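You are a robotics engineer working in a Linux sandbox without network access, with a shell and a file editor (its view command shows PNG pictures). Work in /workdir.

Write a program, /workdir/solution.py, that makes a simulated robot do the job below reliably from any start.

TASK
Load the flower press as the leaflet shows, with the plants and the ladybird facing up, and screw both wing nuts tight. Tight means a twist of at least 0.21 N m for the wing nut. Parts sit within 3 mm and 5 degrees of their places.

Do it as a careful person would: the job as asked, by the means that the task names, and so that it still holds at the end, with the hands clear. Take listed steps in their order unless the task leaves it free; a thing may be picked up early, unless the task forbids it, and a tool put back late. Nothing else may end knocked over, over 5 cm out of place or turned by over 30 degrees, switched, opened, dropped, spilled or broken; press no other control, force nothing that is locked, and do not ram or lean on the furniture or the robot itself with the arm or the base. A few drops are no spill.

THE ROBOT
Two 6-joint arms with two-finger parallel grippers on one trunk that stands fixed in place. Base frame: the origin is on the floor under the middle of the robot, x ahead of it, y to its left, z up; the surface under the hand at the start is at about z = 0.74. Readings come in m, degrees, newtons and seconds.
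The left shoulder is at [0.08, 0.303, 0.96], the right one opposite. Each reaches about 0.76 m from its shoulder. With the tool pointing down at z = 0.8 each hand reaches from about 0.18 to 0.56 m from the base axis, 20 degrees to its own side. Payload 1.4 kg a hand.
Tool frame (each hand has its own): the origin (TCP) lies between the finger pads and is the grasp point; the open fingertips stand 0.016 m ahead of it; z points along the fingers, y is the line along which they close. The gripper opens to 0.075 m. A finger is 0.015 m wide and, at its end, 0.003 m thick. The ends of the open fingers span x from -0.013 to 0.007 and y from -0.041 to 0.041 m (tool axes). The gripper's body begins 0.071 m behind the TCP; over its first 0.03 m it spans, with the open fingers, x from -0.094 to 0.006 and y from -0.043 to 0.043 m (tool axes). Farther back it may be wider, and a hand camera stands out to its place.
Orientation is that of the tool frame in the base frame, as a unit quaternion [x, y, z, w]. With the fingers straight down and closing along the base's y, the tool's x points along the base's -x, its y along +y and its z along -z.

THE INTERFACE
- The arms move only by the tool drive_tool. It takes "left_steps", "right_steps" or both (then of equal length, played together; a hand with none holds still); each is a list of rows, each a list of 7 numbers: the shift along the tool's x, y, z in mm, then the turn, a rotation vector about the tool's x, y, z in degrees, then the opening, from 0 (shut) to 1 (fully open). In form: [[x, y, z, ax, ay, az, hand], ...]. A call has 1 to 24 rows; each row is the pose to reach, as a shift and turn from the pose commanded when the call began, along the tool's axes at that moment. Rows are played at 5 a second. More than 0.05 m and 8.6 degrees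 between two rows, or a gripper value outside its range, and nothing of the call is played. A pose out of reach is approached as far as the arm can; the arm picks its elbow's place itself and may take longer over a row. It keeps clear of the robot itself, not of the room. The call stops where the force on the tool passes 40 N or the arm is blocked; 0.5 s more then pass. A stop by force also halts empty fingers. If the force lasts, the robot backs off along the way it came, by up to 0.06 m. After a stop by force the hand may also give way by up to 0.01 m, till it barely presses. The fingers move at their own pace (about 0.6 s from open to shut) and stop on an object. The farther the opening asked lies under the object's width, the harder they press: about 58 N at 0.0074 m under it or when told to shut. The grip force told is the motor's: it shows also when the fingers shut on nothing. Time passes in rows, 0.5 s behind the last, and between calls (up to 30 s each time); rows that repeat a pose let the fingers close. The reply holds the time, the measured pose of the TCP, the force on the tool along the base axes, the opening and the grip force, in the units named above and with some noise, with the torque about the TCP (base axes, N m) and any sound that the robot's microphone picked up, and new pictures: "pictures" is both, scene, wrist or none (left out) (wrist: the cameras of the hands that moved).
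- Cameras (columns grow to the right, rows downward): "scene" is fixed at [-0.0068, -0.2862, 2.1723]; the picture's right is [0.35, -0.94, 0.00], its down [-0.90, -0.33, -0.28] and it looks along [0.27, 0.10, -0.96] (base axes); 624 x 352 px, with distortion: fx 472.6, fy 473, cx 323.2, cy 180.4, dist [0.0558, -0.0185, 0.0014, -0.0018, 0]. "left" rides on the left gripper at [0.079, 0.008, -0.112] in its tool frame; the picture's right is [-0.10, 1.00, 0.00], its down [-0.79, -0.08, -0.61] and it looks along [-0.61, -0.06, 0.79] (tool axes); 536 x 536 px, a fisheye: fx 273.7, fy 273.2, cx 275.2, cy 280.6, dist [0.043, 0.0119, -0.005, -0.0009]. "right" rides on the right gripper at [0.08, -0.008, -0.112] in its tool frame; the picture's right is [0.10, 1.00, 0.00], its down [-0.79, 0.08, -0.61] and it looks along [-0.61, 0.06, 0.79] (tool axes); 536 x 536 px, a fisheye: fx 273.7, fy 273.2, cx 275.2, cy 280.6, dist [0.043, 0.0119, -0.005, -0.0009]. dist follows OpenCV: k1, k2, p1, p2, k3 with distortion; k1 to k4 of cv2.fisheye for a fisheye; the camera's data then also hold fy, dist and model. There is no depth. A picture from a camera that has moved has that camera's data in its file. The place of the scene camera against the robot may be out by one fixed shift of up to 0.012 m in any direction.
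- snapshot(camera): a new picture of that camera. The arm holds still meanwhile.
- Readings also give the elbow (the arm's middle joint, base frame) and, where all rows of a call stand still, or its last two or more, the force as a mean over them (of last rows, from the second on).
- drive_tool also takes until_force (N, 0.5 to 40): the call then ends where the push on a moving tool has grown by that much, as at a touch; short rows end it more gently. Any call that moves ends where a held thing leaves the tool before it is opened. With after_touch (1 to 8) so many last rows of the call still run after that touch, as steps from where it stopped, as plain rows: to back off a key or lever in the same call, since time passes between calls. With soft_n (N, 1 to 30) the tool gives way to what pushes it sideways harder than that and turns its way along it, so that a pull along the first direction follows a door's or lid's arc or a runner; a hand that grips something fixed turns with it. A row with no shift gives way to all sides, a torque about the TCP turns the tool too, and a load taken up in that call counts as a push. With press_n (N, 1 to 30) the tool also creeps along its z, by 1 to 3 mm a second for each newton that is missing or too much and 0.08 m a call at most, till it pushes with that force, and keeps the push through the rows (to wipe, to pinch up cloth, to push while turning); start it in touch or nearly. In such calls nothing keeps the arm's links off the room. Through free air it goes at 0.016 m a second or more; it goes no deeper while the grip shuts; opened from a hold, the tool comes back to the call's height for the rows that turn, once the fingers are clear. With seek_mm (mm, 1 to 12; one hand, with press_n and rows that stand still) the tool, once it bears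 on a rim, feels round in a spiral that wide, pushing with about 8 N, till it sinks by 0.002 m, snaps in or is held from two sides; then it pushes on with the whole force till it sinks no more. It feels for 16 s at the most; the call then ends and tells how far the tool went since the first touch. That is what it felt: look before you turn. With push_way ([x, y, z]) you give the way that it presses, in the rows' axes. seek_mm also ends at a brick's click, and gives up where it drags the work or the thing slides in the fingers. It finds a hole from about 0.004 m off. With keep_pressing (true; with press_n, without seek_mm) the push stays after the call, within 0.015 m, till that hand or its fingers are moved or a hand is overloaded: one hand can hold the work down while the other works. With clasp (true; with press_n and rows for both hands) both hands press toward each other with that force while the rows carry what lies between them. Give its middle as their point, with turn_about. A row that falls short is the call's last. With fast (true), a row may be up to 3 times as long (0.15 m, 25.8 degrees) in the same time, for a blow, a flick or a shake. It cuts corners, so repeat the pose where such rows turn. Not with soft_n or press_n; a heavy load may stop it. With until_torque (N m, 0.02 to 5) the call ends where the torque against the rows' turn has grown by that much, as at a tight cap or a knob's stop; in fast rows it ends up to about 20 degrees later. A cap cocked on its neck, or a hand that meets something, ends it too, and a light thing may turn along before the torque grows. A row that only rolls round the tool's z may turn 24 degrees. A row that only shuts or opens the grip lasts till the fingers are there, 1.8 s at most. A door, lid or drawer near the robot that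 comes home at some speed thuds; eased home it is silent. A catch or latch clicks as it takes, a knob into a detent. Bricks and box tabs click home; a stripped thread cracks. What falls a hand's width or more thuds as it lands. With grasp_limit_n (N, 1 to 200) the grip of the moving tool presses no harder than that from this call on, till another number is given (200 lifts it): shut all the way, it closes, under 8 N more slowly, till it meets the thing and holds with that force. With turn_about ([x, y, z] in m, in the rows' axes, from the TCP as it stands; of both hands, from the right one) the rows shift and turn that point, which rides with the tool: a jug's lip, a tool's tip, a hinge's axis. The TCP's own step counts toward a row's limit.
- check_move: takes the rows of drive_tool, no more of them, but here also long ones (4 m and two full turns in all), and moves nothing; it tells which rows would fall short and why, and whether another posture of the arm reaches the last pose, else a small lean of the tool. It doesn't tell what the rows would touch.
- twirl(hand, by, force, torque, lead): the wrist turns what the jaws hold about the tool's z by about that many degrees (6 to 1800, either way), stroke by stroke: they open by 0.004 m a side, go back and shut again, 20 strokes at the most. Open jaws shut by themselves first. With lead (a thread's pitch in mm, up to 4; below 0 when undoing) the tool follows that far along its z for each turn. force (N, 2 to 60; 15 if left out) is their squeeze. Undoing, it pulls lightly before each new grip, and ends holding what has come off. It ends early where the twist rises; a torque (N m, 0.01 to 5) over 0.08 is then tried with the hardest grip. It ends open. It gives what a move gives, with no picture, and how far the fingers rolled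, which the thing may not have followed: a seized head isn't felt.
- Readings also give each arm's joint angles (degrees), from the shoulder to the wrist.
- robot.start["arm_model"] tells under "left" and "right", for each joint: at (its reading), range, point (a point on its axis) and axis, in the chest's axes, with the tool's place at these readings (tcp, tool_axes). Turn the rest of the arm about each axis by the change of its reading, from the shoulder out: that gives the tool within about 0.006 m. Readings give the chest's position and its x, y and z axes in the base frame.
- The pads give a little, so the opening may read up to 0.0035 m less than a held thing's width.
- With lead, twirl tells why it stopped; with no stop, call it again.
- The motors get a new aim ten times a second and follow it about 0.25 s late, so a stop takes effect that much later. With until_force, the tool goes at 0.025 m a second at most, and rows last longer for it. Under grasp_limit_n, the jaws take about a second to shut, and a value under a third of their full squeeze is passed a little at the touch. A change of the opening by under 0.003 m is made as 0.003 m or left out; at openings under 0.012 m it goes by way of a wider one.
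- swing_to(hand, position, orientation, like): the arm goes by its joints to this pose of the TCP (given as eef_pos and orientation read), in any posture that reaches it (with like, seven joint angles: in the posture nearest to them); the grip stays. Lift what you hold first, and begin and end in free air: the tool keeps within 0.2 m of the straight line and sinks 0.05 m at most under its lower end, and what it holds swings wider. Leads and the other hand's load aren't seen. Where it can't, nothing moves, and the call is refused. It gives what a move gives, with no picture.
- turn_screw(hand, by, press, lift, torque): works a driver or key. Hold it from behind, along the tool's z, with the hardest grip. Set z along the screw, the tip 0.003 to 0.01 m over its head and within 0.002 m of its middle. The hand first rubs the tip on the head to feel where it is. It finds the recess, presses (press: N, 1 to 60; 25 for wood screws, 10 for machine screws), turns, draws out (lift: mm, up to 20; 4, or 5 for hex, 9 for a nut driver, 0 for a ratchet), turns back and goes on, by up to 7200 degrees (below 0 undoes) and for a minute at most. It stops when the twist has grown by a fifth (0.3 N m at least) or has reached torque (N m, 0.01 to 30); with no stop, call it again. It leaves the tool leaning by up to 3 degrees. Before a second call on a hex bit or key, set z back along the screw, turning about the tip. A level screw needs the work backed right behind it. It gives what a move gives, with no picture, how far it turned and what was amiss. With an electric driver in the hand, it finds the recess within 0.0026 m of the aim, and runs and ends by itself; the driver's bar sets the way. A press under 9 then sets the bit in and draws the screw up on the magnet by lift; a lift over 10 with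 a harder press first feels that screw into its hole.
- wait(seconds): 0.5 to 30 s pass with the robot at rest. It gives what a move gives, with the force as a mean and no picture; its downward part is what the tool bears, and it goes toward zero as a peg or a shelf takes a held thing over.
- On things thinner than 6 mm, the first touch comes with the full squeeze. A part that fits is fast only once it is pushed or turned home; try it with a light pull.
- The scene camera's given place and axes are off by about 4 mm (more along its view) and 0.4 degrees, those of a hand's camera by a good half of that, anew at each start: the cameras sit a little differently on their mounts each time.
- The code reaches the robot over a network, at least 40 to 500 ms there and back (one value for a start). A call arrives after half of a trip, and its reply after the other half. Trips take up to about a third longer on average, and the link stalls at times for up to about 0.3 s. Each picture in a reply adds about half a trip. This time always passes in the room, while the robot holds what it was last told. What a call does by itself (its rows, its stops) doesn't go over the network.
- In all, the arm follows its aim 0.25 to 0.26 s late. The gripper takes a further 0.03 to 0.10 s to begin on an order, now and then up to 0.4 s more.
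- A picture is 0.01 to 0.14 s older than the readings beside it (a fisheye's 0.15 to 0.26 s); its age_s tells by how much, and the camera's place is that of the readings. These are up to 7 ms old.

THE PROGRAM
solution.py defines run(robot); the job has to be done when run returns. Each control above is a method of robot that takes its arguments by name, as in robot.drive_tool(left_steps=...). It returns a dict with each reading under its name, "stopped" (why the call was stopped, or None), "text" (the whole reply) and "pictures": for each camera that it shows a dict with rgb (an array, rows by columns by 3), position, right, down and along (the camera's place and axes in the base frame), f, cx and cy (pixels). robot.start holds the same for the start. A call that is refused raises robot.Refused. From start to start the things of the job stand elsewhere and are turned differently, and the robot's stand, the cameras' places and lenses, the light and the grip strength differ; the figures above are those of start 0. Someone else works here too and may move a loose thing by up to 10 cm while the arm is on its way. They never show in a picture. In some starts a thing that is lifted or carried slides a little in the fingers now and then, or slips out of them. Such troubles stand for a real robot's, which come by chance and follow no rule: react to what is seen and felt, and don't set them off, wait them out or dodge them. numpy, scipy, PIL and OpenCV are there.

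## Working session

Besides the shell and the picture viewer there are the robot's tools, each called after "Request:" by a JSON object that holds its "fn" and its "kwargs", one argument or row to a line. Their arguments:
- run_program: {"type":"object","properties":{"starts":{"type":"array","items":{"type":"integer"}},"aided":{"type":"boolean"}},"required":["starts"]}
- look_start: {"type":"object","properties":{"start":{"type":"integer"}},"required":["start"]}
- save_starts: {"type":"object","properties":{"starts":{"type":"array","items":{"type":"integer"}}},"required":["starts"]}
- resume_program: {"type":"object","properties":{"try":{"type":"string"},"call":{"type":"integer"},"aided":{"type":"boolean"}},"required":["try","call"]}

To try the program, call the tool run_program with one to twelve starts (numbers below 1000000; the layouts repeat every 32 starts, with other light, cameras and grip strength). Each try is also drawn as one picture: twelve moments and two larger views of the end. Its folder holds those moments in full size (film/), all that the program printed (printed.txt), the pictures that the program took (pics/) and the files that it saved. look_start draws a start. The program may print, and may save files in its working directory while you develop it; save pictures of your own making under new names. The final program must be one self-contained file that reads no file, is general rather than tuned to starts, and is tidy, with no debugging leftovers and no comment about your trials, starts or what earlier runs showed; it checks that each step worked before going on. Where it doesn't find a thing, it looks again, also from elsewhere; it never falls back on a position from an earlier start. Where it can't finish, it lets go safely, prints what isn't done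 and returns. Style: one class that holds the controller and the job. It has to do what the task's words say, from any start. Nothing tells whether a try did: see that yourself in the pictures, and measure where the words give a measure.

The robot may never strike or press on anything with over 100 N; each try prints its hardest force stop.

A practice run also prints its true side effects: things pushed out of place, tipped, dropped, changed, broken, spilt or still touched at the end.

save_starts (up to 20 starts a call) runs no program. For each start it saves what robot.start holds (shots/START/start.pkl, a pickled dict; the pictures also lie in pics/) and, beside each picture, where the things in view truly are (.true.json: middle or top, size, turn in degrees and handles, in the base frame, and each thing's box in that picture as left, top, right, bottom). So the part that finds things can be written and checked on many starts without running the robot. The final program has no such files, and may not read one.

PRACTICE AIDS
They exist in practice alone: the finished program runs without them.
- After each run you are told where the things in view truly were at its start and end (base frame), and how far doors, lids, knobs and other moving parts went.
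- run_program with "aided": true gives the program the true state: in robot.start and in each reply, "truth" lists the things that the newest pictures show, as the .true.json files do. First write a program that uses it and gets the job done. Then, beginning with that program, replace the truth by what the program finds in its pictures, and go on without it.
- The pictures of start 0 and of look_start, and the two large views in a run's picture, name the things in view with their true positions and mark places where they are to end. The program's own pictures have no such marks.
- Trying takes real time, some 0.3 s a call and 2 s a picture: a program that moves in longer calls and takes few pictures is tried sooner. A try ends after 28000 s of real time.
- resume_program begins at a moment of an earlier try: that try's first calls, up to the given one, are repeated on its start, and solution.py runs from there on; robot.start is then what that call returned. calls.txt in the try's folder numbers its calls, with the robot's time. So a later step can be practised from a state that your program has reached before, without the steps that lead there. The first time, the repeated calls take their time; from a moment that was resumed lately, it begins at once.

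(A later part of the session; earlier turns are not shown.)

```bash
cd /workdir && cat src/g_screw.py; cat dev/dbg.py
```

```text
    # ------------------------------------------------------------ bringing the press within reach

    def on_bolt(self, side, height, press=None):
        """The pose of a nut with its foot so high over a bolt's top and its wings where a stroke begins."""
        point = transform(self.slab_pose(self.base) if press is None else press, [side * HOLE_X, 0, BOLT_TOP + height])
        return pose(rot("z", bearing(point) + 5), point)

    def stroke_margin(self, side, press=None):
        """The least joint margin of a half turn round a bolt."""
        start = self.on_bolt(side, 0.004, press)
        return min(self.margin(self.nut_grip(start @ pose(rot("z", -angle)), 0, SCREW_LEAN)) for angle in range(0, 181, 45))

    def is_free_for_press(self, T, room):
        points = transform(T, slab_points(17, room) + [0, 0, 0.001])
        return all(box_distance(box, points).min() > 0 for box in self.obstacles(self.base))

    def press_grip(self, goal):
        """A pose in the press's frame that pinches its long sides both where it stands and at a goal, or None."""
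        here, boxes, others = self.slab_pose(self.base), self.obstacles(), self.obstacles(self.base)
        for _, grip in self.sheet_grips(-0.004, (0,)):
            if (all(self.margin(shift(z=z) @ T @ grip) > 3 for T in (here, goal) for z in (0, 0.022))
                    and self.clearance(here @ grip, SHEET_OPENING, boxes) > 0
                    and self.clearance(goal @ grip, SHEET_OPENING, others) > 0):
                return grip
        return None

    def move_press(self, goal, grip):
        """Pinches the press by its long sides and sets it down at a goal."""
        planned = self.slab_pose(self.base)
        self.travel(self.raised(planned @ grip, 0.055), grip=SHEET_OPENING / FULL_OPENING)
        self.look()
        here = self.slab_pose(self.base)
        if self.base.seen and np.linalg.norm(here[:3, 3] - planned[:3, 3]) < 0.01:
            self.reach(self.raised(here @ grip, 0.04), 0.002, 0.004, 2, step=0.008)
            self.reach(here @ grip, 0.002, 0.002, 2, 3, step=0.005)
            if abs(self.set_grip(0, SHEET_SQUEEZE, 7) - WIDTH) < 0.004:
                lift = shift(z=0.022)
                self.move(lift @ here @ grip, lift @ goal @ grip, step=0.006, learn=False)
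                self.lower_onto(shift(z=-0.001) @ goal @ grip, 0.004)
                self.place_slab(self.base, goal, 0.004, 3.0)
                self.base.along = goal[:2, 0]
            self.let_go(SHEET_OPENING, 0.055)
        self.find_press()

    def bring_within_reach(self, side):
        """Moves the press, no more than need be, if the hand can't turn a nut on this bolt where it stands."""
        for _ in range(4):
            if self.stroke_margin(side) > 9:
                return
            here, steps = self.slab_pose(self.base), np.arange(-0.2, 0.201, 0.01)
            moves = sorted(itertools.product(steps, steps, range(-90, 91, 15)),
                           key=lambda move: np.hypot(move[0], move[1]) + 0.001 * abs(move[2]))
            for x, y, turn in moves:
                goal = shift(x, y) @ here @ pose(rot("z", turn))
                radii = np.hypot(*(transform(goal, [(-HOLE_X, 0, 0), (HOLE_X, 0, 0)]) - ARM_FOOT)[:, :2].T)
                if (0.24 < radii.min() and radii.max() < 0.495 and self.on_table(goal[:2, 3], 0.02)
                        and all(self.on_table(point, -0.02) for point in transform(goal, slab_points(2)))
                        and self.is_free_for_press(goal, 0.008) and self.stroke_margin(side, goal) > 14):
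                    grip = self.press_grip(goal)
                    if grip is not None:
                        self.move_press(goal, grip)
                        break
            else:
                break
        if self.stroke_margin(side) < 3:
            raise RuntimeError("a bolt is out of the hand's reach")

    def put_press_back(self, home):
        for _ in range(3):
            error = untwist(inverse(home) @ self.slab_pose(self.base))
            if np.linalg.norm(error[3:]) < 0.035 and abs(np.degrees(error[2])) < 20:
                return
            goals = [home @ twist(share * error) for share in (0.15, 0.3, 0.45, 0.0)]
            goals = [goal for goal in goals if self.is_free_for_press(goal, 0.003) and self.press_grip(goal) is not None]
            if not goals:
                return
            self.move_press(goals[0], self.press_grip(goals[0]))

    # ------------------------------------------------------------ screwing

    def bear_down(self, T, start, end, **options):
        """Changes the force with which the hand presses down at T."""
        return self.follow([self.joints_for(T)] * 3, rest=1, press=np.linspace(start, end, 4)[1:], **options)

    def turn_range(self, nut, tool, most):
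        """How far the hand at a tool pose can turn a nut clockwise."""
        in_nut = inverse(nut.pose) @ tool
        angle = 0
        while angle < most and self.margin(nut.pose @ pose(rot("z", -angle - 5)) @ in_nut) > 3:
            angle += 5
        return min(angle, most)

    def read_twist(self, nut):
        """The torque against a clockwise turn about a nut's axis."""
        lever = self.tool()[:3, 3] - nut.pose[:3, 3]
        return self.reply["right_ft_torque"][2] + np.cross(lever, self.reply["right_contact_force"])[2]

    def turn_nut(self, nut, by, force, **options):
        """Turns the gripped nut clockwise about its axis while pressing it down; tells whether it ran freely."""
        start = self.tool()
        in_nut = inverse(nut.pose) @ start
        by = self.turn_range(nut, start, by)
        angles = np.linspace(0, by, int(np.ceil(by / 7.9)) + 1)[1:]
        free = self.bear_down(start, LIGHT_PRESS, force) and by > 0 and self.follow(
            [self.joints_for(nut.pose @ pose(rot("z", -angle)) @ in_nut) for angle in angles],
            rest=0, press=force, **options)
        if free:
            nut.idle_twists.append(self.read_twist(nut))
        nut.pose = nut.pose @ pose(rot("z", wrap(heading(self.tool()) - heading(start) + 90) - 90))
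        self.bear_down(nut.pose @ in_nut, force * free, 0)
        return free

    def press_in_camera(self, nut):
        """The press as a new picture alone shows it, whether it stands or hangs from the held nut; or None."""
        self.play([self.command] * 2, picture=True)
        self.take_view()
        standing, bolt = self.expect(self.base)[0], shift(nut.side * HOLE_X, 0, BOLT_TOP - 0.002)
        hanging = shift(*nut.in_camera[:3, 3] - (standing @ bolt)[:3, 3]) @ standing
        for turn in (0, *range(-12, -181, -12)):
            fits = [self.fit_stack(T @ bolt @ pose(rot("z", turn)) @ inverse(bolt), pose_doubt(3, 0.004), (8, 5, 3))
                    for T in (standing, hanging)]
            fits = [fit for fit in fits if fit is not None and fit.valid]
            if fits:
                return max(fits, key=lambda fit: fit.score).pose
        return None

    def nut_from_bolt(self, nut):
        """Where a new picture shows the held nut's foot from its bolt's top."""
        press = self.press_in_camera(nut)
        if press is None or not nut.seen:
            return np.full(3, np.nan)
        return self.camera()[:3, :3] @ (nut.in_camera[:3, 3] - transform(press, [nut.side * HOLE_X, 0, BOLT_TOP]))

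    def gauge_nut(self, nut):
        """Rests the held nut on the board, where a picture tells just how far it is from the camera."""
        inward = -0.036 * nut.side * self.slab_pose(self.base)[:3, 0]
        rest = shift(*inward) @ self.on_bolt(nut.side, self.stack_height() - BOLT_TOP) @ inverse(self.mount() @ nut.in_camera)
        above = shift(z=0.017) @ rest
        if min(self.margin(rest), self.margin(above)) < 1:
            return
        self.move(above, rest, step=0.004, rest=0)
        self.bear_down(rest, 0, LIGHT_PRESS)
        press = self.press_in_camera(nut)
        if press is not None and nut.seen:
            gap = transform(inverse(press) @ nut.in_camera, NUT_POINTS)[:, 2].min() - self.stack_height() + GAUGE_SINK
            sight = nut.in_camera[:3, 3]
            nut.in_camera = nut.gripped = shift(*-np.clip(gap, -0.005, 0.005) * sight / (sight @ press[:3, 2])) @ nut.in_camera
        self.move(above, step=0.004, rest=0)

    def has_caught(self, nut):
        """Pulls lightly: a nut that has caught its thread takes the press along."""
        start, before = self.tool(), self.nut_from_bolt(nut)
        if not (self.holds_upright(nut) and nut.seen) or np.linalg.norm(before[:2]) > 0.004:
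            return False
        for height in (0.01, 0.013, 0.016):
            if self.tool()[2, 3] < start[2, 3] + 0.008:
                self.move(self.raised(start, height), step=0.003, learn=False)
        if self.nut_from_bolt(nut)[2] - before[2] > 0.0035:
            return False
        self.move(start, step=0.003, learn=False)
        return True

    def holds_upright(self, nut):
        return self.holds_nut() and abs(swing_of(self.mount() @ nut.in_camera) - SCREW_LEAN) < 15

    def seat_nut(self, nut, nudge):
        """Sets the held nut lightly on its bolt, again and again until a picture shows it centred."""
        def target(height):
            return shift(*aim) @ self.on_bolt(nut.side, height) @ inverse(self.mount() @ nut.in_camera)

        def misfit(tool):
            held = self.mount() @ nut.in_camera
            error = untwist(inverse(target(0.003) @ held) @ tool @ held)
            return np.r_[np.degrees(error[:3]) / [2.5, 2.5, 6], error[3:] / [0.0006, 0.0006, 0.002]]

        aim = nudge
        for attempt in range(5):
            if not self.holds_upright(nut) or min(self.margin(target(z)) for z in (0, 0.008)) < 1:
                return False
            self.move(target(0.008), target(0.003), step=0.004)
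            self.look()
            if not (nut.seen and self.base.seen):
                return False
            self.settle(misfit, 6)
            self.move(target(-0.001), step=0.001, rest=0, learn=False)
            self.bear_down(target(-0.001), 0, LIGHT_PRESS)
            miss = (self.nut_from_bolt(nut) - nudge) * [1, 1, 0]
            if not np.linalg.norm(miss) > 0.001 + 0.0002 * attempt:
                return self.holds_upright(nut)
            aim = aim - 0.5 * np.clip(miss, -0.002, 0.002)
        return False

    def start_nut(self, nut, side):
        """Sets the held nut on a bolt and turns it until its thread has caught; tells whether it has."""
        nut.side, nut.idle_twists = side, []
        for attempt in range(8):
            over = self.on_bolt(side, 0) @ inverse(self.mount() @ nut.in_camera)
            if not self.holds_upright(nut) or self.margin(over) < 1:
                return False
            self.travel(self.raised(over, 0.02))
            self.look(search=True)
            if not self.base.seen:
                self.find_press()
                continue
            if self.holds_upright(nut):
                self.gauge_nut(nut)
            caught = self.seat_nut(nut, 0.001 * (attempt > 2) * np.array([np.cos(2.4 * attempt), np.sin(2.4 * attempt), 0]))
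            if caught:
                held = self.camera() @ nut.in_camera
                nut.pose = pose(rot("z", heading(held)), held[:3, 3])
                self.turn_nut(nut, 180, LIGHT_PRESS + 1)
                caught = self.has_caught(nut)
            self.place_slab(self.base, self.slab_pose(self.base), 0.004, 3.0)
            if caught:
                return True
        return False

    def turn_back(self, nut):
        """Opens the hand, turns it back round the nut on its bolt, and looks."""
        self.set_grip(STROKE_OPENING, rows=1)
        back = 180 * np.floor((wrap(heading(self.on_bolt(nut.side, 0)) - heading(nut.pose) - 90) + 110) / 180)
        turns = np.linspace(0, back, int(back / 12) + 1)[1:] if back > 0 else [0]
        waypoints = [self.joints_for(shift(*-self.stroke_miss * turn / 180)
                                     @ self.nut_grip(nut.pose @ pose(rot("z", turn)), 0, SCREW_LEAN)) for turn in turns]
        if min(map(joint_margin, waypoints)) < 0:
            nut.seen = None
            return
        self.place_slab(self.base, self.slab_pose(self.base), 0.002, 2.0 + 4 * (self.adrift or not self.base.seen))
        self.follow(waypoints, rest=5, learn=False, fast=True, picture=True)
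        self.study(False)
        if nut.seen and back > 0:
            self.stroke_miss += 0.5 * np.clip(self.tool()[:3, 3] - self.stroke_grip(nut)[:3, 3], -0.004, 0.004)

    def stroke_grip(self, nut):
        """Of the two ways to grip a nut on its bolt, the one that leaves the most room to turn it."""
        ahead = wrap(heading(nut.pose) - heading(self.on_bolt(nut.side, 0)) + 70, 180) - 70
        nut.pose = pose(rot("z", heading(self.on_bolt(nut.side, 0)) + ahead), nut.pose[:3, 3])
        return self.nut_grip(nut.pose, 0, SCREW_LEAN)

    def return_to_nut(self, nut):
        """Backs off, finds the press, and comes down round the nut again; tells whether it is still on its bolt."""
        self.let_go(STROKE_OPENING)
        self.find_press()
        self.bring_within_reach(nut.side)
        for turn in (0, -60, -120):
            above = self.raised(self.nut_grip(self.on_bolt(nut.side, 0) @ pose(rot("z", turn)), 0, SCREW_LEAN), 0.03)
            self.travel(above, grip=STROKE_OPENING / FULL_OPENING)
            self.look()
            if nut.seen:
                self.travel(self.raised(self.stroke_grip(nut), 0.03))
                self.move(self.stroke_grip(nut), step=0.005)
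                self.look()
            if nut.seen:
                return True
        return False

    def tighten(self, nut):
        """Turns the gripped nut slowly while pressing it down hard; returns the twist that it came to bear."""
        start = self.tool()
        in_nut, idle = inverse(nut.pose) @ start, np.median(nut.idle_twists or [0.06])
        goal, force, twists = start, TIGHT_PRESS + 6, [0.0]
        self.bear_down(start, 0, force)
        for angle in np.arange(3, self.turn_range(nut, start, 60), 3):
            force = np.clip(force + 0.5 * (TIGHT_PRESS - self.reply["right_contact_force"][2]), TIGHT_PRESS, 46)
            goal = nut.pose @ pose(rot("z", -angle)) @ in_nut
            if not self.follow([self.joints_for(goal)], rest=2, press=force):
                force = 0
                break
            twists.append(self.read_twist(nut) - idle)
            if min(twists[-2:]) > TIGHT + 0.07 or (angle > 20 and max(twists) < 0.08):
                break
        nut.pose = nut.pose @ pose(rot("z", heading(self.tool()) - heading(start)))
        self.bear_down(nut.pose @ in_nut, force, 0)
        return np.max(np.minimum(twists, [0, *twists[:-1]]))

    def run_down(self, nut):
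        """Screws a nut that has caught down its bolt, half a turn at a time, and tight; tells whether it is."""
        self.held, self.fitted[nut.side] = None, nut
        nut.height, nut.twist, seated = -0.002, 0.0, False
        for _ in range(30):
            before = heading(self.slab_pose(self.base))
            self.turn_back(nut)
            if not (nut.seen and self.base.misses < 2 and self.stroke_margin(nut.side) > 1) and not self.return_to_nut(nut):
                del self.fitted[nut.side]
                return False
            nut.height = np.clip(nut.pose[2, 3] - TABLE - BOLT_TOP, -0.008, 0)
            seated = seated or abs(wrap(heading(self.slab_pose(self.base)) - before)) > 10
            grip = self.stroke_grip(nut)
            miss = untwist(inverse(grip) @ self.tool())
            if np.linalg.norm(miss[3:]) > 0.002 or abs(np.degrees(miss[2])) > 4:
                self.reach(grip, tries=2, step=0.008)
            if abs(self.set_grip(0, STROKE_SQUEEZE, 4) - WING_SPAN) > 0.004:
                continue
            if not seated:
                end = heading(self.on_bolt(nut.side, 0)) - 180
                seated = not self.turn_nut(nut, wrap(heading(nut.pose) - end - 110) + 110, RUN_PRESS, until_torque=0.12)
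                continue
            nut.twist = max(nut.twist, self.tighten(nut))
            if nut.twist > TIGHT + 0.03:
                self.let_go(STROKE_OPENING)
                self.place_slab(self.base, self.slab_pose(self.base), 0.005, 5.0)
                return True
            seated = nut.twist > 0.08
        raise RuntimeError("a wing nut doesn't get tight")

    def fasten(self, side):
        for _ in range(6):
            self.find_press()
            self.bring_within_reach(side)
            nut = self.take_nut()
            if self.start_nut(nut, side):
                if self.run_down(nut):
                    return
            else:
                self.put_away()
        raise RuntimeError("a wing nut doesn't go onto its bolt")

    # ------------------------------------------------------------ the job

    def put_away(self):
        """Lays whatever the hand holds on a free part of the table."""
        if self.held is not None and self.reply["right_width"] > 0.005:
            boxes, held = self.obstacles(), self.mount() @ self.held.in_camera
            spots = self.free_spots(boxes)
            if self.held.kind == "nut":
                place = self.standing_place(held, 180, boxes, spots, self.joints)
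                if place is not None:
                    return self.put_nut_down(place)
            for spot, turn in itertools.product(spots, range(0, 360, 20)):
                place = pose(rot("z", turn), spot) @ inverse(held)
                if (self.margin(place) > 10 and self.can_reach(place, FULL_OPENING, boxes)
                        and self.is_free_for_press(place @ held, 0.003)):
                    self.travel(self.raised(place, 0.02))
                    self.lower_onto(place, 0.005)
                    break
        self.let_go(min(self.reply["right_width"] + 0.014, FULL_OPENING))

    def check_press(self):
        """Looks whether the loaded press stands with both nuts down on the ladybird board."""
        unseen = set(self.fitted)
        for turn in (0, 50, -50, 90):
            if unseen:
                self.find_press(turn)
                unseen -= {side for side, nut in self.fitted.items()
                           if nut.seen and nut.pose[2, 3] < TABLE + self.stack_height() + 0.004}
        if unseen:
            raise RuntimeError("a wing nut isn't seen down on the board")

    def do_job(self):
        self.park_left_hand()
        self.survey()
        self.choose_way_round()
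        for kind in LEAFLET:
            self.load_sheet(kind)
        self.read_facing()
        home = self.slab_pose(self.base)
        for side in sorted((-1, 1), key=lambda side: -self.stroke_margin(side)):
            self.fasten(side)
        self.find_press()
        self.put_press_back(home)
        self.check_press()

    def run(self):
        try:
            self.do_job()
            print("The press is loaded; its wing nuts bore %s N m."
                  % " and ".join("%.2f" % nut.twist for nut in self.fitted.values()))
        except (RuntimeError, self.robot.Refused) as trouble:
            tight = sum(nut.twist > TIGHT for nut in self.fitted.values())
            print("Not done: %s. %d of 5 sheets are loaded and %d of 2 wing nuts are tight."
                  % (trouble, len(self.stack), tight))
            self.put_away()
        self.travel(pose(DOWN, (0.32, -0.35, TABLE + 0.2)))


def run(robot):
    FlowerPress(robot).run()
import sys,pickle,os;sys.path.insert(0,'/workdir/dev')
from press import *
import press
np.set_printoptions(precision=2,suppress=True,linewidth=190,floatmode='fixed',sign=' ')
_f=None
def say(*a):
    global _f
    _f=_f or open('log.txt','w')
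    print(*a,file=_f,flush=True)
def show(T): return '(%.1f %.1f %.1f | h%.2f rx%.2f ry%.2f)'%(*(T[:3,3]*1e3),heading(T),np.degrees(np.arcsin(T[2,1])),-np.degrees(np.arcsin(T[2,0])))
def shown(T): return '(%.1f %.1f %.1f | h%.1f tilt %.1f roll %.1f)'%(*(T[:3,3]*1e3),heading(T),tilt(T),np.degrees(np.arcsin(T[2,0])))
def draw(view,rgb,fits,scale=2):
    im=cv2.resize(np.asarray(rgb)[:,:,::-1],None,fx=scale,fy=scale,interpolation=cv2.INTER_CUBIC).copy()
    cs,_=cv2.findContours(cv2.resize(view.hidden,None,fx=scale,fy=scale,interpolation=0),cv2.RETR_LIST,1);cv2.drawContours(im,cs,-1,(255,0,255),1)
    for f in fits:
        for u,g,s in zip(project(view,transform(f.pose,f.edges[:,:3])),f.good,f.seen):
            if s: cv2.circle(im,tuple(np.round((u+.5)*scale-.5).astype(int)),1,(0,255,0) if g else (0,0,255),-1)
    return im
TRACE={'pick_nut','put_nut_down','load_sheet','slide_sheet','sits_on_press','pick_sheet','thread_sheet','start_nut','has_caught','seat_nut','tighten','run_down','return_to_nut','move_press','put_away','turn_nut','resume_command','fasten','read_facing','check_press','survey'}
class Dbg(FlowerPress):
    n=0;calls=0;verbose=False
    def take_reply(s,r):
        super().take_reply(r);s.calls+=1
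        snd=[l for l in r['text'].split('\n') if 'sound' in l or 'heard' in l]
        if s.verbose or r['stopped'] or snd: say('  call',s.calls,'t',r['time'],'tool',show(s.tool()@pose(DOWN)),'w',r['right_width'],'F',r['right_contact_force'],r['right_ft_torque'][2],(r['stopped'] or '')[:70],snd or '')
    def take_view(s):
        pre={k:v for k,v in s.__dict__.items() if k not in('robot','view')}
        os.makedirs('d',exist_ok=True);s.n+=1
        r=dict(s.reply);pic=dict(r['pictures']['right']);pic['rgb']=cv2.imencode('.webp',np.asarray(pic['rgb']),[cv2.IMWRITE_WEBP_QUALITY,101])[1].ravel();r['pictures']={'right':pic};pre['reply']=r
        pickle.dump(pre,open(f'd/{s.n}.pkl','wb'))
        for b in s.slabs+list(s.fitted.values()): b.fit=None
        super().take_view()
    def inhand(s,n):
        T=s.mount()@n.in_camera;q=transform(T,[0,0,WING_GRIP])*1e3;return 'hand %.1f %.1f s%.0f'%(q[0],q[2],swing_of(T))
    def nut_from_bolt(s,nut):
        d=super().nut_from_bolt(nut);t=s.tool()[:3,0]*[1,1,0];t/=np.linalg.norm(t)
        say('   NB',s.n,'cam %.1f side %.1f z %.1f'%(1e3*d@t,1e3*d@np.cross([0,0,1],t),1e3*d[2]),s.inhand(nut),'Fz %.0f'%s.reply['right_contact_force'][2],*true_nuts(s.reply));return d
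    def gauge_nut(s,nut):
        a=s.inhand(nut);super().gauge_nut(nut);say('   GAUGE',s.n,a,'->',s.inhand(nut))
    def lower_onto(s,T,*a,**k):
        super().lower_onto(T,*a,**k);say('   low lean %.0f miss %.1f %.1f %.1f'%(np.degrees(np.arcsin(T[2,0])),*1e3*(s.tool()-T)[:3,3]),s.inhand(s.held) if s.held is not None and s.held.kind=='nut' else '')
    def read_twist(s,nut):
        t=super().read_twist(nut);say('   twist %.2f Fz %.0f h %.1f'%(t,s.reply['right_contact_force'][2],heading(s.tool())));return t
    def study(s,search):
        super().study(search)
        L=s.slabs+[n for n in s.nuts if search and n.seen]+([s.held] if s.held is not None else [])+list(s.fitted.values())
        fits=[b.fit for b in L if getattr(b,'fit',None) is not None]
        fits+=[f.sheet for f in fits if hasattr(f,'sheet')]
        cv2.imwrite(f'd/{s.n}.jpg',draw(s.view,s.reply['pictures']['right']['rgb'],fits),[1,80])
        ex=''
        if s.base is not None:
            B=s.slab_pose(s.base);ex='B %.0f %.0f %.0f'%(*B[:2,3]*1e3,heading(B))
            for n in [s.held]+list(s.fitted.values()):
                if n is not None and n.kind=='nut' and n.seen and hasattr(n,'side'):
                    W=s.camera()@n.fit.pose;d=(W[:3,3]-s.on_bolt(n.side,0)[:3,3])*1e3
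                    if np.linalg.norm(W[:3,3]-s.tool()[:3,3])<.06: ex+=' n-b %.1f %.1f %.1f tilt %.0f'%(*d,tilt(W))+(' miss %.1f %.1f %.1f'%tuple(1e3*(s.tool()[:3,3]-s.nut_grip(n.pose,0 if n.pose[:2,1]@s.tool()[:2,0]<0 else 180,SCREW_LEAN)[:3,3])) if n is not s.held else '')
        say('PIC',s.n,'c',s.calls,'t%.0f'%s.reply['time'],' '.join('%s:%s%s'%(b.kind[:4],str(b.seen)[0],'(%.2f,%.0f)'%(b.fit.score,getattr(b.fit,'surprise',100*getattr(b.fit,'match',-.01))) if getattr(b,'fit',None) is not None else '') for b in L if b.seen is not None or b is s.base),ex,*true_nuts(s.reply))
    def __getattribute__(s,n):
        f=object.__getattribute__(s,n)
        if n in TRACE:
            def g(*a,**k):
                n in('turn_nut','seat_nut','put_nut_down','sits_on_press','has_caught','pick_sheet','thread_sheet') or say('>',n,s.calls,*[shown(x.pose) if n=='pick_nut' and x is a[0] else getattr(x,'kind',x if isinstance(x,(str,int,float)) else '') for x in a]);r=f(*a,**k)
                say('<',n,s.calls,r if not isinstance(r,SimpleNamespace) else {k:(show(v) if isinstance(v,np.ndarray) and v.shape==(4,4) else v) for k,v in r.__dict__.items()});return r
            return g
        return f
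    def report(s):
        for b in s.nuts: say('    nut',shown(b.pose),b.sure,b.misses)
        for b in s.slabs: say('   ',b.kind,show(s.slab_pose(b)))
        say('   off',s.state[OFFSET],'sag',s.state[SAG],'play',s.state[PLAY],'\n   mount',s.state[MOUNT]*[57.3,57.3,57.3,1e3,1e3,1e3],'+-',np.sqrt(np.diag(s.covariance))[MOUNT]*[57.3,57.3,57.3,1e3,1e3,1e3],'shift',s.state[SHIFT]*1e3,'yield %.1f'%s.state[YIELD],'lag',s.lag[0],s.lag[1])
def flat(x,y,z,yaw,pitch=0,roll=0): return pose(rot('z',yaw)@rot('y',pitch)@rot('x',roll)@DOWN,(x,y,z))
def unpack(path):
    d=pickle.load(open(path,'rb'));pic=(d['reply'].get('pictures') or {}).get('right')
    if pic is not None and pic['rgb'].ndim<3: pic['rgb']=cv2.imdecode(pic['rgb'],1)
    return d
def load(run,i,cls=FlowerPress,study=True,search=False):
    p=cls.__new__(cls);p.__dict__.update(unpack(f'/workdir/runs/{run}/d/{i}.pkl'))
    if study: FlowerPress.study(p,search)
    return p
def plan(p,T,z,size,pitch):
    xs,ys=(np.arange(-s/2,s/2,pitch) for s in size)
    P=transform(T,np.dstack([*np.meshgrid(xs,-ys),np.full((len(ys),len(xs)),z)]))
    return sample(np.ascontiguousarray(p.reply['pictures']['right']['rgb'][:,:,::-1]),project(p.view,transform(inverse(p.view.camera),P)),cv2.INTER_CUBIC)
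def restore(robot,path):
    p=Dbg(robot) if 'right' in (robot.start.get('pictures') or {}) else Dbg.__new__(Dbg)
    p.__dict__.update(unpack(path));p.robot=robot
    return p
def dump(p,name='end.pkl'):
    pickle.dump({k:v for k,v in p.__dict__.items() if k not in('robot','view')},open(name,'wb'))
def left_to(robot,point,bearing,dist=.09,z=.805,up=1):
    zz=np.array([np.cos(np.radians(bearing)),np.sin(np.radians(bearing)),0.]);zz=zz*np.cos(.2)+[0,0,-np.sin(.2)]
    y=np.array([0,0,up*1.]);y-=zz*(y@zz);y/=np.linalg.norm(y);x=np.cross(y,zz)
    q=Rotation.from_matrix(np.array([x,y,zz]).T).as_quat();P=np.array([*point[:2],z])-dist*zz*[1,1,0]
    r=robot.swing_to(hand='left',position=[*map(float,P+[0,0,.06])],orientation=[*map(float,q)])
    return robot.swing_to(hand='left',position=[*map(float,P)],orientation=[*map(float,q)])
_k=[0]
def side(robot,point,tag=''):
    pic=robot.snapshot(camera='left')['pictures']['left'];_k[0]+=1
    C=pose(np.array([pic['right'],pic['down'],pic['along']]).T,pic['position'])
    v=SimpleNamespace(focal=np.array([pic['f'],pic['fy']]),centre=np.array([pic['cx'],pic['cy']]),dist=np.array(pic['dist']))
    d=np.array(point)-C[:3,3];d[2]=0;d/=np.linalg.norm(d);r=np.cross(d,[0,0,1])
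    a,b=np.meshgrid(np.arange(-180,180)*2e-4,np.arange(180,-180,-1)*2e-4)
    P=np.array(point)+a[...,None]*r+b[...,None]*[0,0,1]
    im=sample(np.ascontiguousarray(pic['rgb'][:,:,::-1]),project(v,transform(inverse(C),P)),cv2.INTER_CUBIC)
    cv2.putText(im,'%d %s'%(_k[0],tag),(4,16),0,.5,(0,255,255),1);cv2.imwrite('side%02d.png'%_k[0],im);cv2.imwrite('sidefull.png',pic['rgb'][:,:,::-1])
def true_nuts(reply,base=[None]):
    L=reply.get('truth') or []
    for t in L:
        if t['name']=='flower press base': base[0]=t
    out=[]
    if base[0] is None: return out
    b=base[0];B=pose(rot('z',b['yaw']),(*b['centre'][:2],TABLE))
    for t in L:
        if t['name']=='wing nut':
            c=np.array(t['centre']);bolts=transform(B,[(-HOLE_X,0,BOLT_TOP),(HOLE_X,0,BOLT_TOP)]);k=np.linalg.norm(bolts-c,axis=1).argmin()
            if np.linalg.norm(bolts[k]-c)<.06: out.append('TRUE dxy %s foot %.0f top %.0f yaw %s tilt %s base %s %s'%((c-bolts[k])[:2]*1e3,1e3*(t['foot_top_z'][0]-.785),1e3*(t['foot_top_z'][1]-.785),t['yaw'],t.get('tilt'),b['centre'][:2],b['yaw']))
    return out
def loads(p):
    q=p.joints;c=backward(p.command);r=p.reply;T=forward(q)
    def fn(x):
        U=forward(x);return np.r_[U[:3,3],Rotation.from_matrix(U[:3,:3]@T[:3,:3].T).as_rotvec()]
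    J=jacobian(fn,q,1e-4)[1]*57.2958
    F=r.get('right_mean force') or r['right_contact_force']
    return '     d %s tau %s F %s M %s'%(c-q if c is not None else None,-J.T@np.r_[F,r['right_ft_torque']],np.array(F),np.array(r['right_ft_torque']))
def resumed(robot,run,i,search=True):
    p=restore(robot,f'/workdir/runs/{run}/d/{i}.pkl');p.robot=robot;p.n-=1
    for k,v in dict(facing=0,fitted={},leaflet_foot=np.inf,adrift=False,stroke_miss=np.zeros(3)).items(): p.__dict__.setdefault(k,v)
    p.study(search);return p

def whole(robot):
    import traceback,time
    p=Dbg(robot);t0=time.time()
    try: p.run()
    except Exception:
        say(traceback.format_exc());print(traceback.format_exc()[-400:])
    p.report();dump(p);print(p.stack,p.calls,p.n,'%.0f s'%(time.time()-t0))
```

```bash
cd /workdir && sed -n 125,205p src/c_control.py; cat src/d_survey.py
```

```text
            self.take_reply(self.robot.swing_to(hand="right", position=T[:3, 3].tolist(),
                                                orientation=Rotation.from_matrix(T[:3, :3]).as_quat().tolist()))
        except self.robot.Refused:
            return
        self.command, self.adrift = T, bool(self.reply["stopped"])

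    def path(self, start, end, step):
        """Joint waypoints: a straight line over short ways, else a swing at evenly changing height."""
        a, b = forward(start)[:3, 3], forward(end)[:3, 3]
        distance = np.linalg.norm(b - a)
        count = int(np.ceil(max(distance / step, abs(end - start).max() / min(5.0, 400 * step), 1)))
        waypoints = []
        for share in np.arange(1, count) / count:
            q = start + share * (end - start)
            T = forward(q)
            axes = slice(0, 3) if distance < 0.15 else slice(2, 3)
            T[axes, 3] = (a + share * (b - a))[axes]
            straight = backward(T)
            waypoints.append(straight if joint_margin(straight) > 0 and abs(straight - q).max() < 30 else q)
        return waypoints + [end]

    def pressing(self, q, force):
        """How far the commands must lie beyond joint angles q for the fingertips to press down with a force."""
        slope = jacobian(lambda q: transform(forward(q), [-0.005, 0, FINGERTIP])[2:], q, 1e-3)[1][0]
        return -force * np.degrees(slope) / STIFFNESS

    def follow(self, waypoints, rest=3, learn=True, press=0.0, **options):
        """Drives through joint waypoints, each joint's command leading it by what friction and pressing take."""
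        steps = np.diff([self.joints, *waypoints], axis=0)
        lean, commands, last = np.zeros(6), [], self.command
        for q, step, force in zip(waypoints, steps, np.broadcast_to(press, len(steps))):
            lean = np.clip(lean + step / 0.08, -1, 1)
            aim = q + self.lag.mean(0) + lean * (self.lag[1] - self.lag[0]) / 2 + (force and self.pressing(q, force))
            aim = np.clip(aim, JOINT_LOW - [0, 0, 4, 0, 0, 0], JOINT_HIGH)
            gap = untwist(inverse(last) @ forward(aim))
            longest_turn = 20 if options.get("fast") else 8.5
            parts = int(max(np.linalg.norm(gap[3:]) / 0.045, np.degrees(np.linalg.norm(gap[:3])) / longest_turn)) + 1
            commands += [last @ twist(gap * k / parts) for k in range(1, parts + 1)]
            last = commands[-1]
        done = self.play(commands + [last] * rest, **options)
        if done and learn and rest >= 3 and not np.any(press):
            for j in np.flatnonzero((abs(lean) == 1) & (abs(steps[-3:].sum(0)) > 0.4)):
                way = int(lean[j] > 0)
                self.lag[way, j] += 0.25 * np.clip(aim[j] - self.joints[j] - self.lag[way, j], -0.8, 0.8)
        return done

    def move(self, *targets, step=0.025, **options):
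        """Moves the tool through true poses, step metres a row."""
        waypoints = [self.joints]
        for T in targets:
            q = self.joints_for(T)
            if joint_margin(q) < 0:
                raise RuntimeError("a place is out of the hand's reach")
            waypoints += self.path(waypoints[-1], q, step)
        return self.follow(waypoints[1:], **options)

    def best_step(self, misfit):
        """The step of the fewest joints that removes a misfit of the tool's pose, and that misfit's size.

        Joints stick and then jump, so each one that moves brings an error of its own.
        """
        error, J = jacobian(lambda q: misfit(self.tool(q)), self.joints, 1e-3)
        best, cost = np.zeros(6), np.inf
        for chosen in itertools.product((False, True), repeat=6):
            A = J * chosen
            step = -np.linalg.solve(A.T @ A + 0.02 * np.eye(6), A.T @ error)
            expected = ((error + A @ step) ** 2).sum() + ((A * STEP_SCATTER) ** 2).sum() * 0.3 + 0.02 * step @ step
            if any(chosen) and expected < cost and joint_margin(self.joints + step) > 0:
                best, cost = step, expected
        return best, np.linalg.norm(error)

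    def settle(self, misfit, tries=8):
        """Nudges the joints until misfit, a vector in units of its tolerances, is under 1."""
        urge = np.zeros(6)
        for _ in range(tries):
            step, size = self.best_step(misfit)
            if size < 1:
                return True
            before = self.joints
            urge = np.where(urge * step > 0, urge, 0)
            self.follow([self.joints + step + urge], learn=False)
    def watch_pose(self, point, distance, turn=0.0, lean=0.0):
        """A reachable tool pose from which a point shows well clear of the fingers, or None."""
        sight = transform(self.mount(), distance * rot("x", 22)[:, 2])
        for extra, swing in itertools.product((0, 10, 20, 30, 40), (0, 30, -30)):
            R = rot("z", bearing(point) + turn + swing) @ rot("y", -lean - extra) @ DOWN
            T = pose(R, np.asarray(point) - R @ sight)
            if self.margin(T) > 6 and T[2, 3] > TABLE + 0.08 and self.clearance(T, FULL_OPENING, []) > 0:
                return T
        return None

    def park_left_hand(self):
        if self.reply["left_eef_pos"][1] < 0.3:
            self.take_reply(self.robot.swing_to(hand="left", position=[0.3, 0.36, 0.98], orientation=[0, 1, 0, 0]))

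    def watch(self, x, y, distance=0.3, turn=0.0, lean=0.0):
        T = self.watch_pose((x, y, TABLE), distance, turn, lean)
        if T is not None:
            self.travel(T)
            self.look(search=True)

    def search(self, found, near=None):
        """Looks near a place from several sides, then all over the table, until found() gives something."""
        views = [] if near is None else [(*near, 0.24, 0, 0), (*near, 0.28, 60, 0), (*near, 0.28, -60, 0)]
        places = sorted((self.slab_pose(slab)[:2, 3] for slab in self.slabs), key=lambda place: -place[0] - place[1])
        views += [(*place, 0.28, 0, 0) for place in places[::2]]
        closer = [(x, y, 0.24, turn, 0) for x, turn in ((0.3, 0), (0.45, 40), (0.6, -20)) for y in (-0.55, -0.3, -0.05)]
        for view in (*views, *SURVEY, *closer):
            if found():
                break
            self.watch(*view)
        return found()

    def outline_parts(self):
        """Notes where the parts lie: the table surely reaches that far, and the leaflet stands behind them all."""
        self.footprints = np.concatenate([transform(self.slab_pose(slab), slab_points(2)) for slab in self.slabs]
                                         + [transform(nut.pose, NUT_POINTS) for nut in self.nuts if nut.sure])[:, :2]
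        self.leaflet_foot = self.footprints[:, 0].max() + 0.03

    def watch_stretched(self):
        """Looks at the farthest slab with the elbow as straight as can be, which shows the arm's shift."""
        point = max((self.slab_pose(slab)[:3, 3] for slab in self.slabs), key=reach_of)
        views = [self.watch_pose(point, distance, 0, lean) for distance in (0.24, 0.27, 0.3) for lean in (-10, -5)]
        views = [T for T in views if T is not None]
        if views:
            self.travel(min(views, key=lambda T: self.joints_for(T)[2]))
            self.look(search=True)

    def survey(self):
        """Finds the parts, and from them the racks."""
        def all_slabs():
            return all(sum(slab.kind == kind for slab in self.slabs) >= self.wanted(kind) for kind in COLOUR)

        for view in SURVEY[:4]:
            self.watch(*view)
        self.find_slabs("base")
        self.outline_parts()
        self.watch_stretched()
        self.search(lambda: all_slabs() and sum(nut.sure for nut in self.nuts) >= 2)
        self.outline_parts()
        self.rests = [self.slab_pose(slab) for slab in self.slabs if slab.height > TABLE + REST_HEIGHT / 2]

    def on_table(self, point, room):
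        """Whether a point lies so far within the ring of the parts' first places, and so surely on the table."""
        hull = cv2.convexHull(np.float32(self.footprints))
        return cv2.pointPolygonTest(hull, (float(point[0]), float(point[1])), True) > room

    def find_press(self, turn=0.0):
        """Looks at the press from close by, and searches for it if it isn't there."""
        near = self.slab_pose(self.base)[:2, 3]
        self.watch(*near, 0.2, turn)
        if not self.search(lambda: self.base.seen, near):
            raise RuntimeError("the press can't be found")

    def find_slabs(self, kind, near=None):
        slabs = self.search(lambda: [slab for slab in self.slabs if slab.kind == kind and slab.misses < 2], near)
        if not slabs:
            raise RuntimeError("the %s can't be found" % NAMES[kind])
        return slabs
```

```bash
cd /workdir && cat src/e_sheets.py
```

```text
    # ------------------------------------------------------------ keeping clear

    def obstacles(self, spare=None, racks=True):
        """Boxes round all that stands on the table, but for one thing."""
        boxes = []
        for slab in self.slabs:
            T = self.slab_pose(slab)
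            if slab is spare:
                continue
            if slab is not self.base:
                boxes.append((T, LENGTH / 2, WIDTH / 2, slab.height + THICKNESS[slab.kind]))
                continue
            boxes.append((T, LENGTH / 2, WIDTH / 2, TABLE + self.stack_height()))
            for side in (-1, 1):
                radius, top = (WING_SPAN / 2, BOLT_TOP + 0.012) if side in self.fitted else (0.005, BOLT_TOP)
                boxes.append((T @ shift(side * HOLE_X), radius, radius, TABLE + top))
        for T in self.rests * racks:
            boxes += [(T @ shift(x), 0.005, 0.045, TABLE + REST_HEIGHT) for x in (-0.048, 0.048)]
            boxes.append((T, 0.048, 0.045, TABLE + 0.004))
        for nut in self.nuts:
            if nut is not spare and not nut.misses:
                middle = transform(nut.pose, NUT_MIDDLE)
                boxes.append((pose(rot("z", heading(nut.pose)), (*middle[:2], 0)), WING_SPAN / 2, 0.01, middle[2] + 0.009))
        return boxes

    def clearance(self, T, opening, boxes):
        """How much room the hand has left, after an allowance that grows away from the fingertips."""
        local = hand_points(opening)
        points = transform(T, local)
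        room = points[:, 2] - TABLE
        room = np.minimum(room, self.leaflet_foot + 0.65 * room - points[:, 0])
        for box in boxes:
            if np.linalg.norm(box[0][:2, 3] - T[:2, 3]) < 0.28:
                room = np.minimum(room, box_distance(box, points))
        return (room - 0.0005 - 0.06 * (FINGERTIP - local[:, 2])).min()

    def raised(self, T, height):
        """T lifted by height and, where the arm can't reach that, drawn toward the robot as well."""
        inward = ARM_FOOT - T[:3, 3]
        inward = inward * [1, 1, 0] / np.hypot(*inward[:2])
        for share in np.arange(0, 2, 0.125):
            lifted = shift(*(height * (share * inward + [0, 0, 1]))) @ T
            if self.margin(lifted) > 1:
                break
        return lifted

    def travel(self, T, height=0.085, **options):
        """Goes to T with the TCP at least so high over the table on the way."""
        here = self.tool()
        stops = [self.raised(P, TABLE + height - P[2, 3]) for P in (here, T) if P[2, 3] < TABLE + height - 0.005]
        stops = [P for P in stops if self.margin(P) > 0]
        if self.adrift:
            if here[2, 3] < TABLE + height - 0.005 and stops:
                self.move(stops.pop(0), learn=False)
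            self.resume_command()
        return self.move(*stops, T, rest=4, **options)

    def let_go(self, opening, height=0.03):
        self.set_grip(opening)
        self.held = None
        self.move(self.raised(self.tool(), height), step=0.008, rest=4)

    # ------------------------------------------------------------ sheets

    @staticmethod
    def sheet_grips(depth, rolls):
        """Tool poses in a sheet's frame that pinch its long edges, the plainest first, each with a cost."""
        grips = []
        for flip, along, pitch, roll in itertools.product((0, 180), (0, -0.015, 0.015, -0.03, 0.03),
                                                          (0, -10, 10, -20, 20, -30), rolls):
            R = rot("z", flip) @ rot("x", roll) @ rot("y", pitch) @ DOWN
            tips = np.concatenate([TIP_CORNERS + [0, y, 0] for y in (-WIDTH / 2, WIDTH / 2)]) @ R.T
            position = np.array([along, 0, -depth]) - [*tips[:, :2].mean(0), tips[:, 2].min()]
            grips.append((abs(along) / 0.015 + abs(pitch) / 10 + abs(roll) / 2, pose(R, position)))
        return sorted(grips, key=lambda grip: grip[0])

    def over_press(self, in_sheet, turned, height, aside=0.0):
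        """The tool pose that holds a sheet level over the press."""
        return self.slab_pose(self.base) @ pose(rot("z", turned), (0, aside, height)) @ in_sheet

    def plan_sheet(self, sheet, T):
        """The best grip on a sheet at T that also serves at the press, and which way round it goes on."""
        boxes, best, lowest = self.obstacles(sheet), None, np.inf
        under = T[2, 3] - TABLE - abs(T[2, 1]) * WIDTH / 2
        rolls = (0, -3, 3, -6, 6) if under > 0.01 else (0,)
        for cost, grip in self.sheet_grips(min(0.007 if sheet.kind == "ladybird" else 0.009, under - 0.0002), rolls):
            if cost >= lowest:
                break
            pick = T @ grip
            margin = min(self.margin(pick), self.margin(shift(z=0.015) @ pick) + 2)
            if margin < 4 or self.clearance(shift(z=0.002) @ pick, SHEET_OPENING, boxes) < 0:
                continue
            for turned in (0, 180):
                placing = min(self.margin(self.over_press(grip, turned, z)) for z in (0.015, BOLT_TOP + 0.02))
                strain = cost + max(0, 12 - margin) / 4 + max(0, 15 - placing) / 3
                total = strain + 8 * (sheet.kind != "card" and turned != self.turned)
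                if placing > 4 and total < lowest:
                    best, lowest = SimpleNamespace(grip=grip, turned=turned, strain=strain), total
        return best

    def choose_way_round(self):
        """Picks the way round in which all the printed sheets can best go on, so that they lie alike."""
        costs = {0: 0.0, 180: 0.0}
        for self.turned, sheet in itertools.product(costs, self.slabs):
            if sheet.kind in ("daisy", "fern", "ladybird"):
                T = self.slab_pose(sheet)
                inward = (ARM_FOOT - T[:3, 3]) * [1, 1, 0]
                plan = self.plan_sheet(sheet, shift(*inward * max(0, 1 - 0.52 / np.linalg.norm(inward))) @ T)
                costs[self.turned] += 0 if plan is None else plan.strain + 8 * (plan.turned != self.turned)
        self.turned = min(costs, key=costs.get)

    def slide_room(self, sheet, T, way):
        """How far a sheet at T can slide along a way without meeting anything or leaving its rack."""
        boxes, outline = self.obstacles(sheet), slab_points(17, 0.004) + [0, 0, 0.001]
        rails = [(a[:2, 3] + b[:2, 3]) / 2 for a in self.rests for b in self.rests
                 if np.linalg.norm(a[:2, 3] - b[:2, 3]) < 0.1]

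        def overlap(length):
            points = transform(shift(*length * way) @ T, outline)
            return sum((box_distance(box, points) < 0).sum() for box in boxes)

        def borne(length):
            middle = (T[:3, 3] + length * way)[:2]
            if T[2, 3] < TABLE + REST_HEIGHT / 2:
                return self.on_table(middle, 0)
            return any(np.linalg.norm(middle - rail) < 0.026 for rail in rails)

        length = 0.0
        while length < 0.2 and borne(length + 0.005) and overlap(length + 0.005) <= overlap(length):
            length += 0.005
        return length

    def plan_push(self, sheet, T, way, length):
        """Where the fingertips begin and end to push a sheet by its edge, and their opening; or None.

        Two fingers keep the sheet straight. Shut ones reach farther, and do for a short way.
        """
        top = T[2, 3] + THICKNESS[sheet.kind]
        edge = T[:3, 3] - way * (abs(way @ T[:3, :2]) @ [LENGTH / 2, WIDTH / 2])
        aside = np.cross([0, 0, 1], way)
        behind = np.degrees(np.arctan2(-way[1], -way[0]))
        opening = 0.045 if abs(way @ T[:3, 1]) > 0.5 else 0.03
        options = [(opening, length, rot("z", behind + flip) @ rot("y", -lean))
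                   for lean in range(0, 50, 5) for flip in (0, 180)]
        options += [(0.0, min(length, 0.06), rot("z", bearing(edge)) @ rot("y", -lean) @ rot("z", turn))
                    for lean in range(0, 65, 5) for turn in (0, 45, -45, 75, -75, 90, -90, 105, -105)]
        others, boxes = self.obstacles(sheet), self.obstacles()
        for opening, length, R in options:
            points = hand_points(opening, 25) @ (R @ DOWN).T
            height = max(top - 0.008, TABLE + 0.0005) - points[:, 2].min()
            low = points[points[:, 2] + height < top]
            touch = edge - way * (low @ way).max() - aside * (low @ aside).mean()
            start, end = (pose(R @ DOWN, (*(touch + along * way)[:2], height)) for along in (-0.008, length))
            if (min(self.margin(start), self.margin(end), self.margin(shift(z=0.018) @ start) + 3) > 5
                    and self.clearance(shift(z=0.002) @ start, opening, boxes) > 0
                    and all(self.clearance(shift(*share * length * way + [0, 0, 0.002]) @ start, opening, others) > 0
                            for share in (0.3, 0.6, 1.05))):
                return SimpleNamespace(start=start, end=end, opening=opening)
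        return None

    def plan_slide(self, sheet):
        """The shortest push that brings a sheet where it can be pinched well, else the one that helps most."""
        T = self.slab_pose(sheet)
        on_rest = sheet.flat and sheet.height > TABLE + REST_HEIGHT / 2
        T = pose(rot("z", heading(T)), (*T[:2, 3], sheet.height if on_rest else TABLE))
        options = []
        for way in (T[:3, 1], -T[:3, 1]) if on_rest else (T[:3, 1], -T[:3, 1], T[:3, 0], -T[:3, 0]):
            room = self.slide_room(sheet, T, way)
            for length in np.unique(np.minimum(np.arange(0.025, 0.2, 0.015), room)) if room > 0.012 else ():
                plan = self.plan_sheet(sheet, shift(*way * (length - 0.008)) @ T)
                astray = abs(np.hypot(*(T[:3, 3] + length * way - ARM_FOOT)[:2]) - 0.4)
                options.append(((20 + 100 * astray if plan is None else plan.strain) + 40 * length, way, length))
                if plan is not None and plan.strain < 2.5:
                    break
        for _, way, length in sorted(options, key=lambda option: option[0])[:8]:
            push = self.plan_push(sheet, T, way, length)
            if push is not None:
                return push
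        return None

    def slide_sheet(self, sheet, push):
        planned = self.slab_pose(sheet)
        self.travel(self.raised(push.start, 0.03), grip=push.opening / FULL_OPENING)
        self.look()
        moved = self.slab_pose(sheet)[:3, 3] - planned[:3, 3]
        start, end = shift(*moved[:2]) @ push.start, shift(*moved[:2]) @ push.end
        if sheet.seen is not False and np.linalg.norm(moved) < 0.01 and self.margin(start) > 1:
            self.reach(self.raised(start, 0.016), 0.003, 0.003, 3, step=0.008)
            self.reach(start, 0.003, 0.0015, 3, 3, step=0.005)
            self.move(end, step=0.005, learn=False)
            self.move(shift(*0.005 * (start - end)[:3, 3] / np.linalg.norm((start - end)[:3, 3])) @ end,
                      self.raised(end, 0.03), step=0.006, rest=0)
        self.forget(sheet)
        self.watch(*(planned + end - start)[:2, 3], 0.22)

    def pick_sheet(self, sheet, plan):
        """Pinches a sheet by its long edges and lifts it; tells whether it is in the hand."""
        planned = self.slab_pose(sheet)
        self.travel(self.raised(planned @ plan.grip, 0.035), grip=SHEET_OPENING / FULL_OPENING)
        self.look()
        if not sheet.seen or self.margin(self.slab_pose(sheet) @ plan.grip) < 1:
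            return False
        grasp = self.slab_pose(sheet) @ plan.grip
        self.reach(self.raised(grasp, 0.016), 0.003, 0.004, 3, step=0.008)
        self.reach(grasp, 0.002, 0.0015, 2, step=0.005)
        width = self.set_grip(0, SHEET_SQUEEZE, 7)
        if abs(width - WIDTH) > 0.004:
            self.set_grip(SHEET_OPENING)
            self.move(self.raised(grasp, 0.04), step=0.01)
            return False
        sheet.in_camera = inverse(self.camera()) @ self.slab_pose(sheet)
        self.held = sheet
        self.forget(sheet)
        self.move(self.raised(self.tool(), 0.03), step=0.006, rest=0)
        return True

    def holds_sheet(self):
        return abs(self.reply["right_width"] - WIDTH) < 0.005

    def sight_press(self, sheet, turned):
        """Measures the press past the held sheet, from farther and farther off if it isn't where it was."""
        in_sheet = inverse(self.mount() @ sheet.in_camera)
        for aside, height in ((0.06, 0.018), (0.07, 0.06), (0.13, 0.11), (0.2, 0.16)):
            views = [self.raised(self.over_press(in_sheet, turned, BOLT_TOP + 0.018, side * aside), height - 0.018)
                     for side in (-1, 1)]
            views.sort(key=lambda T: np.linalg.norm(T[:3, 3] - self.tool()[:3, 3]) - min(self.margin(T), 10))
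            for T in views:
                if self.margin(T) < 1:
                    continue
                base = self.base
                self.travel(T)
                self.look(search=True)
                if not self.holds_sheet():
                    return False
                if self.base.seen:
                    return self.base is base or self.sight_press(sheet, turned)
        return False

    def thread_sheet(self, sheet, turned):
        """Lowers the held sheet over both bolts; tells whether they came through its holes."""
        holes = np.array([(-HOLE_X, 0, 0), (HOLE_X, 0, 0)])

        def target(height):
            return self.over_press(inverse(self.mount() @ sheet.in_camera), turned, height)

        def offsets(tool, height):
            held = self.mount() @ sheet.in_camera
            return transform(tool @ held, holes) - transform(target(height) @ held, holes)

        def misfit(height):
            return lambda tool: np.r_[((offsets(tool, height) - nudge) / [0.0009, 0.0009, 0.004]).ravel(),
                                      (tool @ self.mount() @ sheet.in_camera)[2, 1] / 0.05]

        for attempt in range(8):
            nudge = 0.0011 * (attempt > 1) * np.array([np.cos(2.4 * attempt), np.sin(2.4 * attempt), 0])
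            if not self.sight_press(sheet, turned):
                return False
            self.move(target(BOLT_TOP + 0.014), shift(*nudge) @ target(BOLT_TOP + 0.005), step=0.006)
            self.look()
            if not self.holds_sheet():
                return False
            if not sheet.seen and attempt % 2 == 0:
                self.move(target(BOLT_TOP + 0.015), step=0.004)
                continue
            self.settle(misfit(BOLT_TOP + 0.004))
            for depth in (-0.001, 0.002, 0.005, 0.008):
                self.move(shift(*nudge) @ target(BOLT_TOP - depth), step=0.001, learn=False)
                if depth < 0:
                    self.settle(misfit(BOLT_TOP - depth), 2)
                if offsets(self.tool(), BOLT_TOP)[:, 2].max() < -0.004:
                    below = -transform(inverse(self.mount() @ sheet.in_camera), hand_points(WIDTH))[:, 2].min()
                    self.move(target(self.stack_height() + below + 0.0005), step=0.003, learn=False)
                    return True
            self.move(target(BOLT_TOP + 0.015), step=0.004)
        return False

    def sits_on_press(self, kind):
        """Looks whether the press now has this sheet on top, flat and on both bolts."""
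        self.stack.append(kind)
        self.place_slab(self.base, self.slab_pose(self.base), 0.003, 2.0)
        self.look()
        for turn in (0, 60):
            if self.base.seen and self.base.fit.inner_score > 0.5:
                return True
            self.watch(*self.slab_pose(self.base)[:2, 3], 0.2, turn)
        if self.base.seen:
            return True
        self.stack.pop()
        return False

    def load_sheet(self, kind):
        near, failed_picks = None, 0
        for _ in range(14):
            sheet = min(self.find_slabs(kind, near), key=lambda slab: self.slab_pose(slab)[1, 3])
            near = self.slab_pose(sheet)[:2, 3]
            plan = self.plan_sheet(sheet, self.slab_pose(sheet))
            if plan is None or plan.strain > 7 or failed_picks > 1:
                push = self.plan_slide(sheet)
                if push is not None:
                    self.slide_sheet(sheet, push)
                    failed_picks = 0
                    continue
                if plan is None:
                    raise RuntimeError("the %s can't be got at" % NAMES[kind])
            if not self.pick_sheet(sheet, plan):
                failed_picks += bool(sheet.seen)
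                self.forget(sheet)
                continue
            threaded = self.thread_sheet(sheet, plan.turned)
            near = self.tool()[:2, 3]
            if not threaded and self.holds_sheet():
                raise RuntimeError("the %s doesn't go onto the bolts" % NAMES[kind])
            self.let_go(0.063, 0.04)
            if np.linalg.norm(near - self.slab_pose(self.base)[:2, 3]) < 0.045 and self.sits_on_press(kind):
                return
        raise RuntimeError("the %s couldn't be loaded" % NAMES[kind])

    def read_facing(self):
        """Finds which way the ladybird looks, so that the leaves round it can serve as marks."""
        scores = {-1: 0.0, 1: 0.0}
        for turn in (0, 40):
            self.find_press(turn)
            for self.facing in scores:
                fit = self.measure(self.base)
                scores[self.facing] += 0 if fit is None else fit.score
            self.facing = 0
        self.facing = max(scores, key=scores.get)
```

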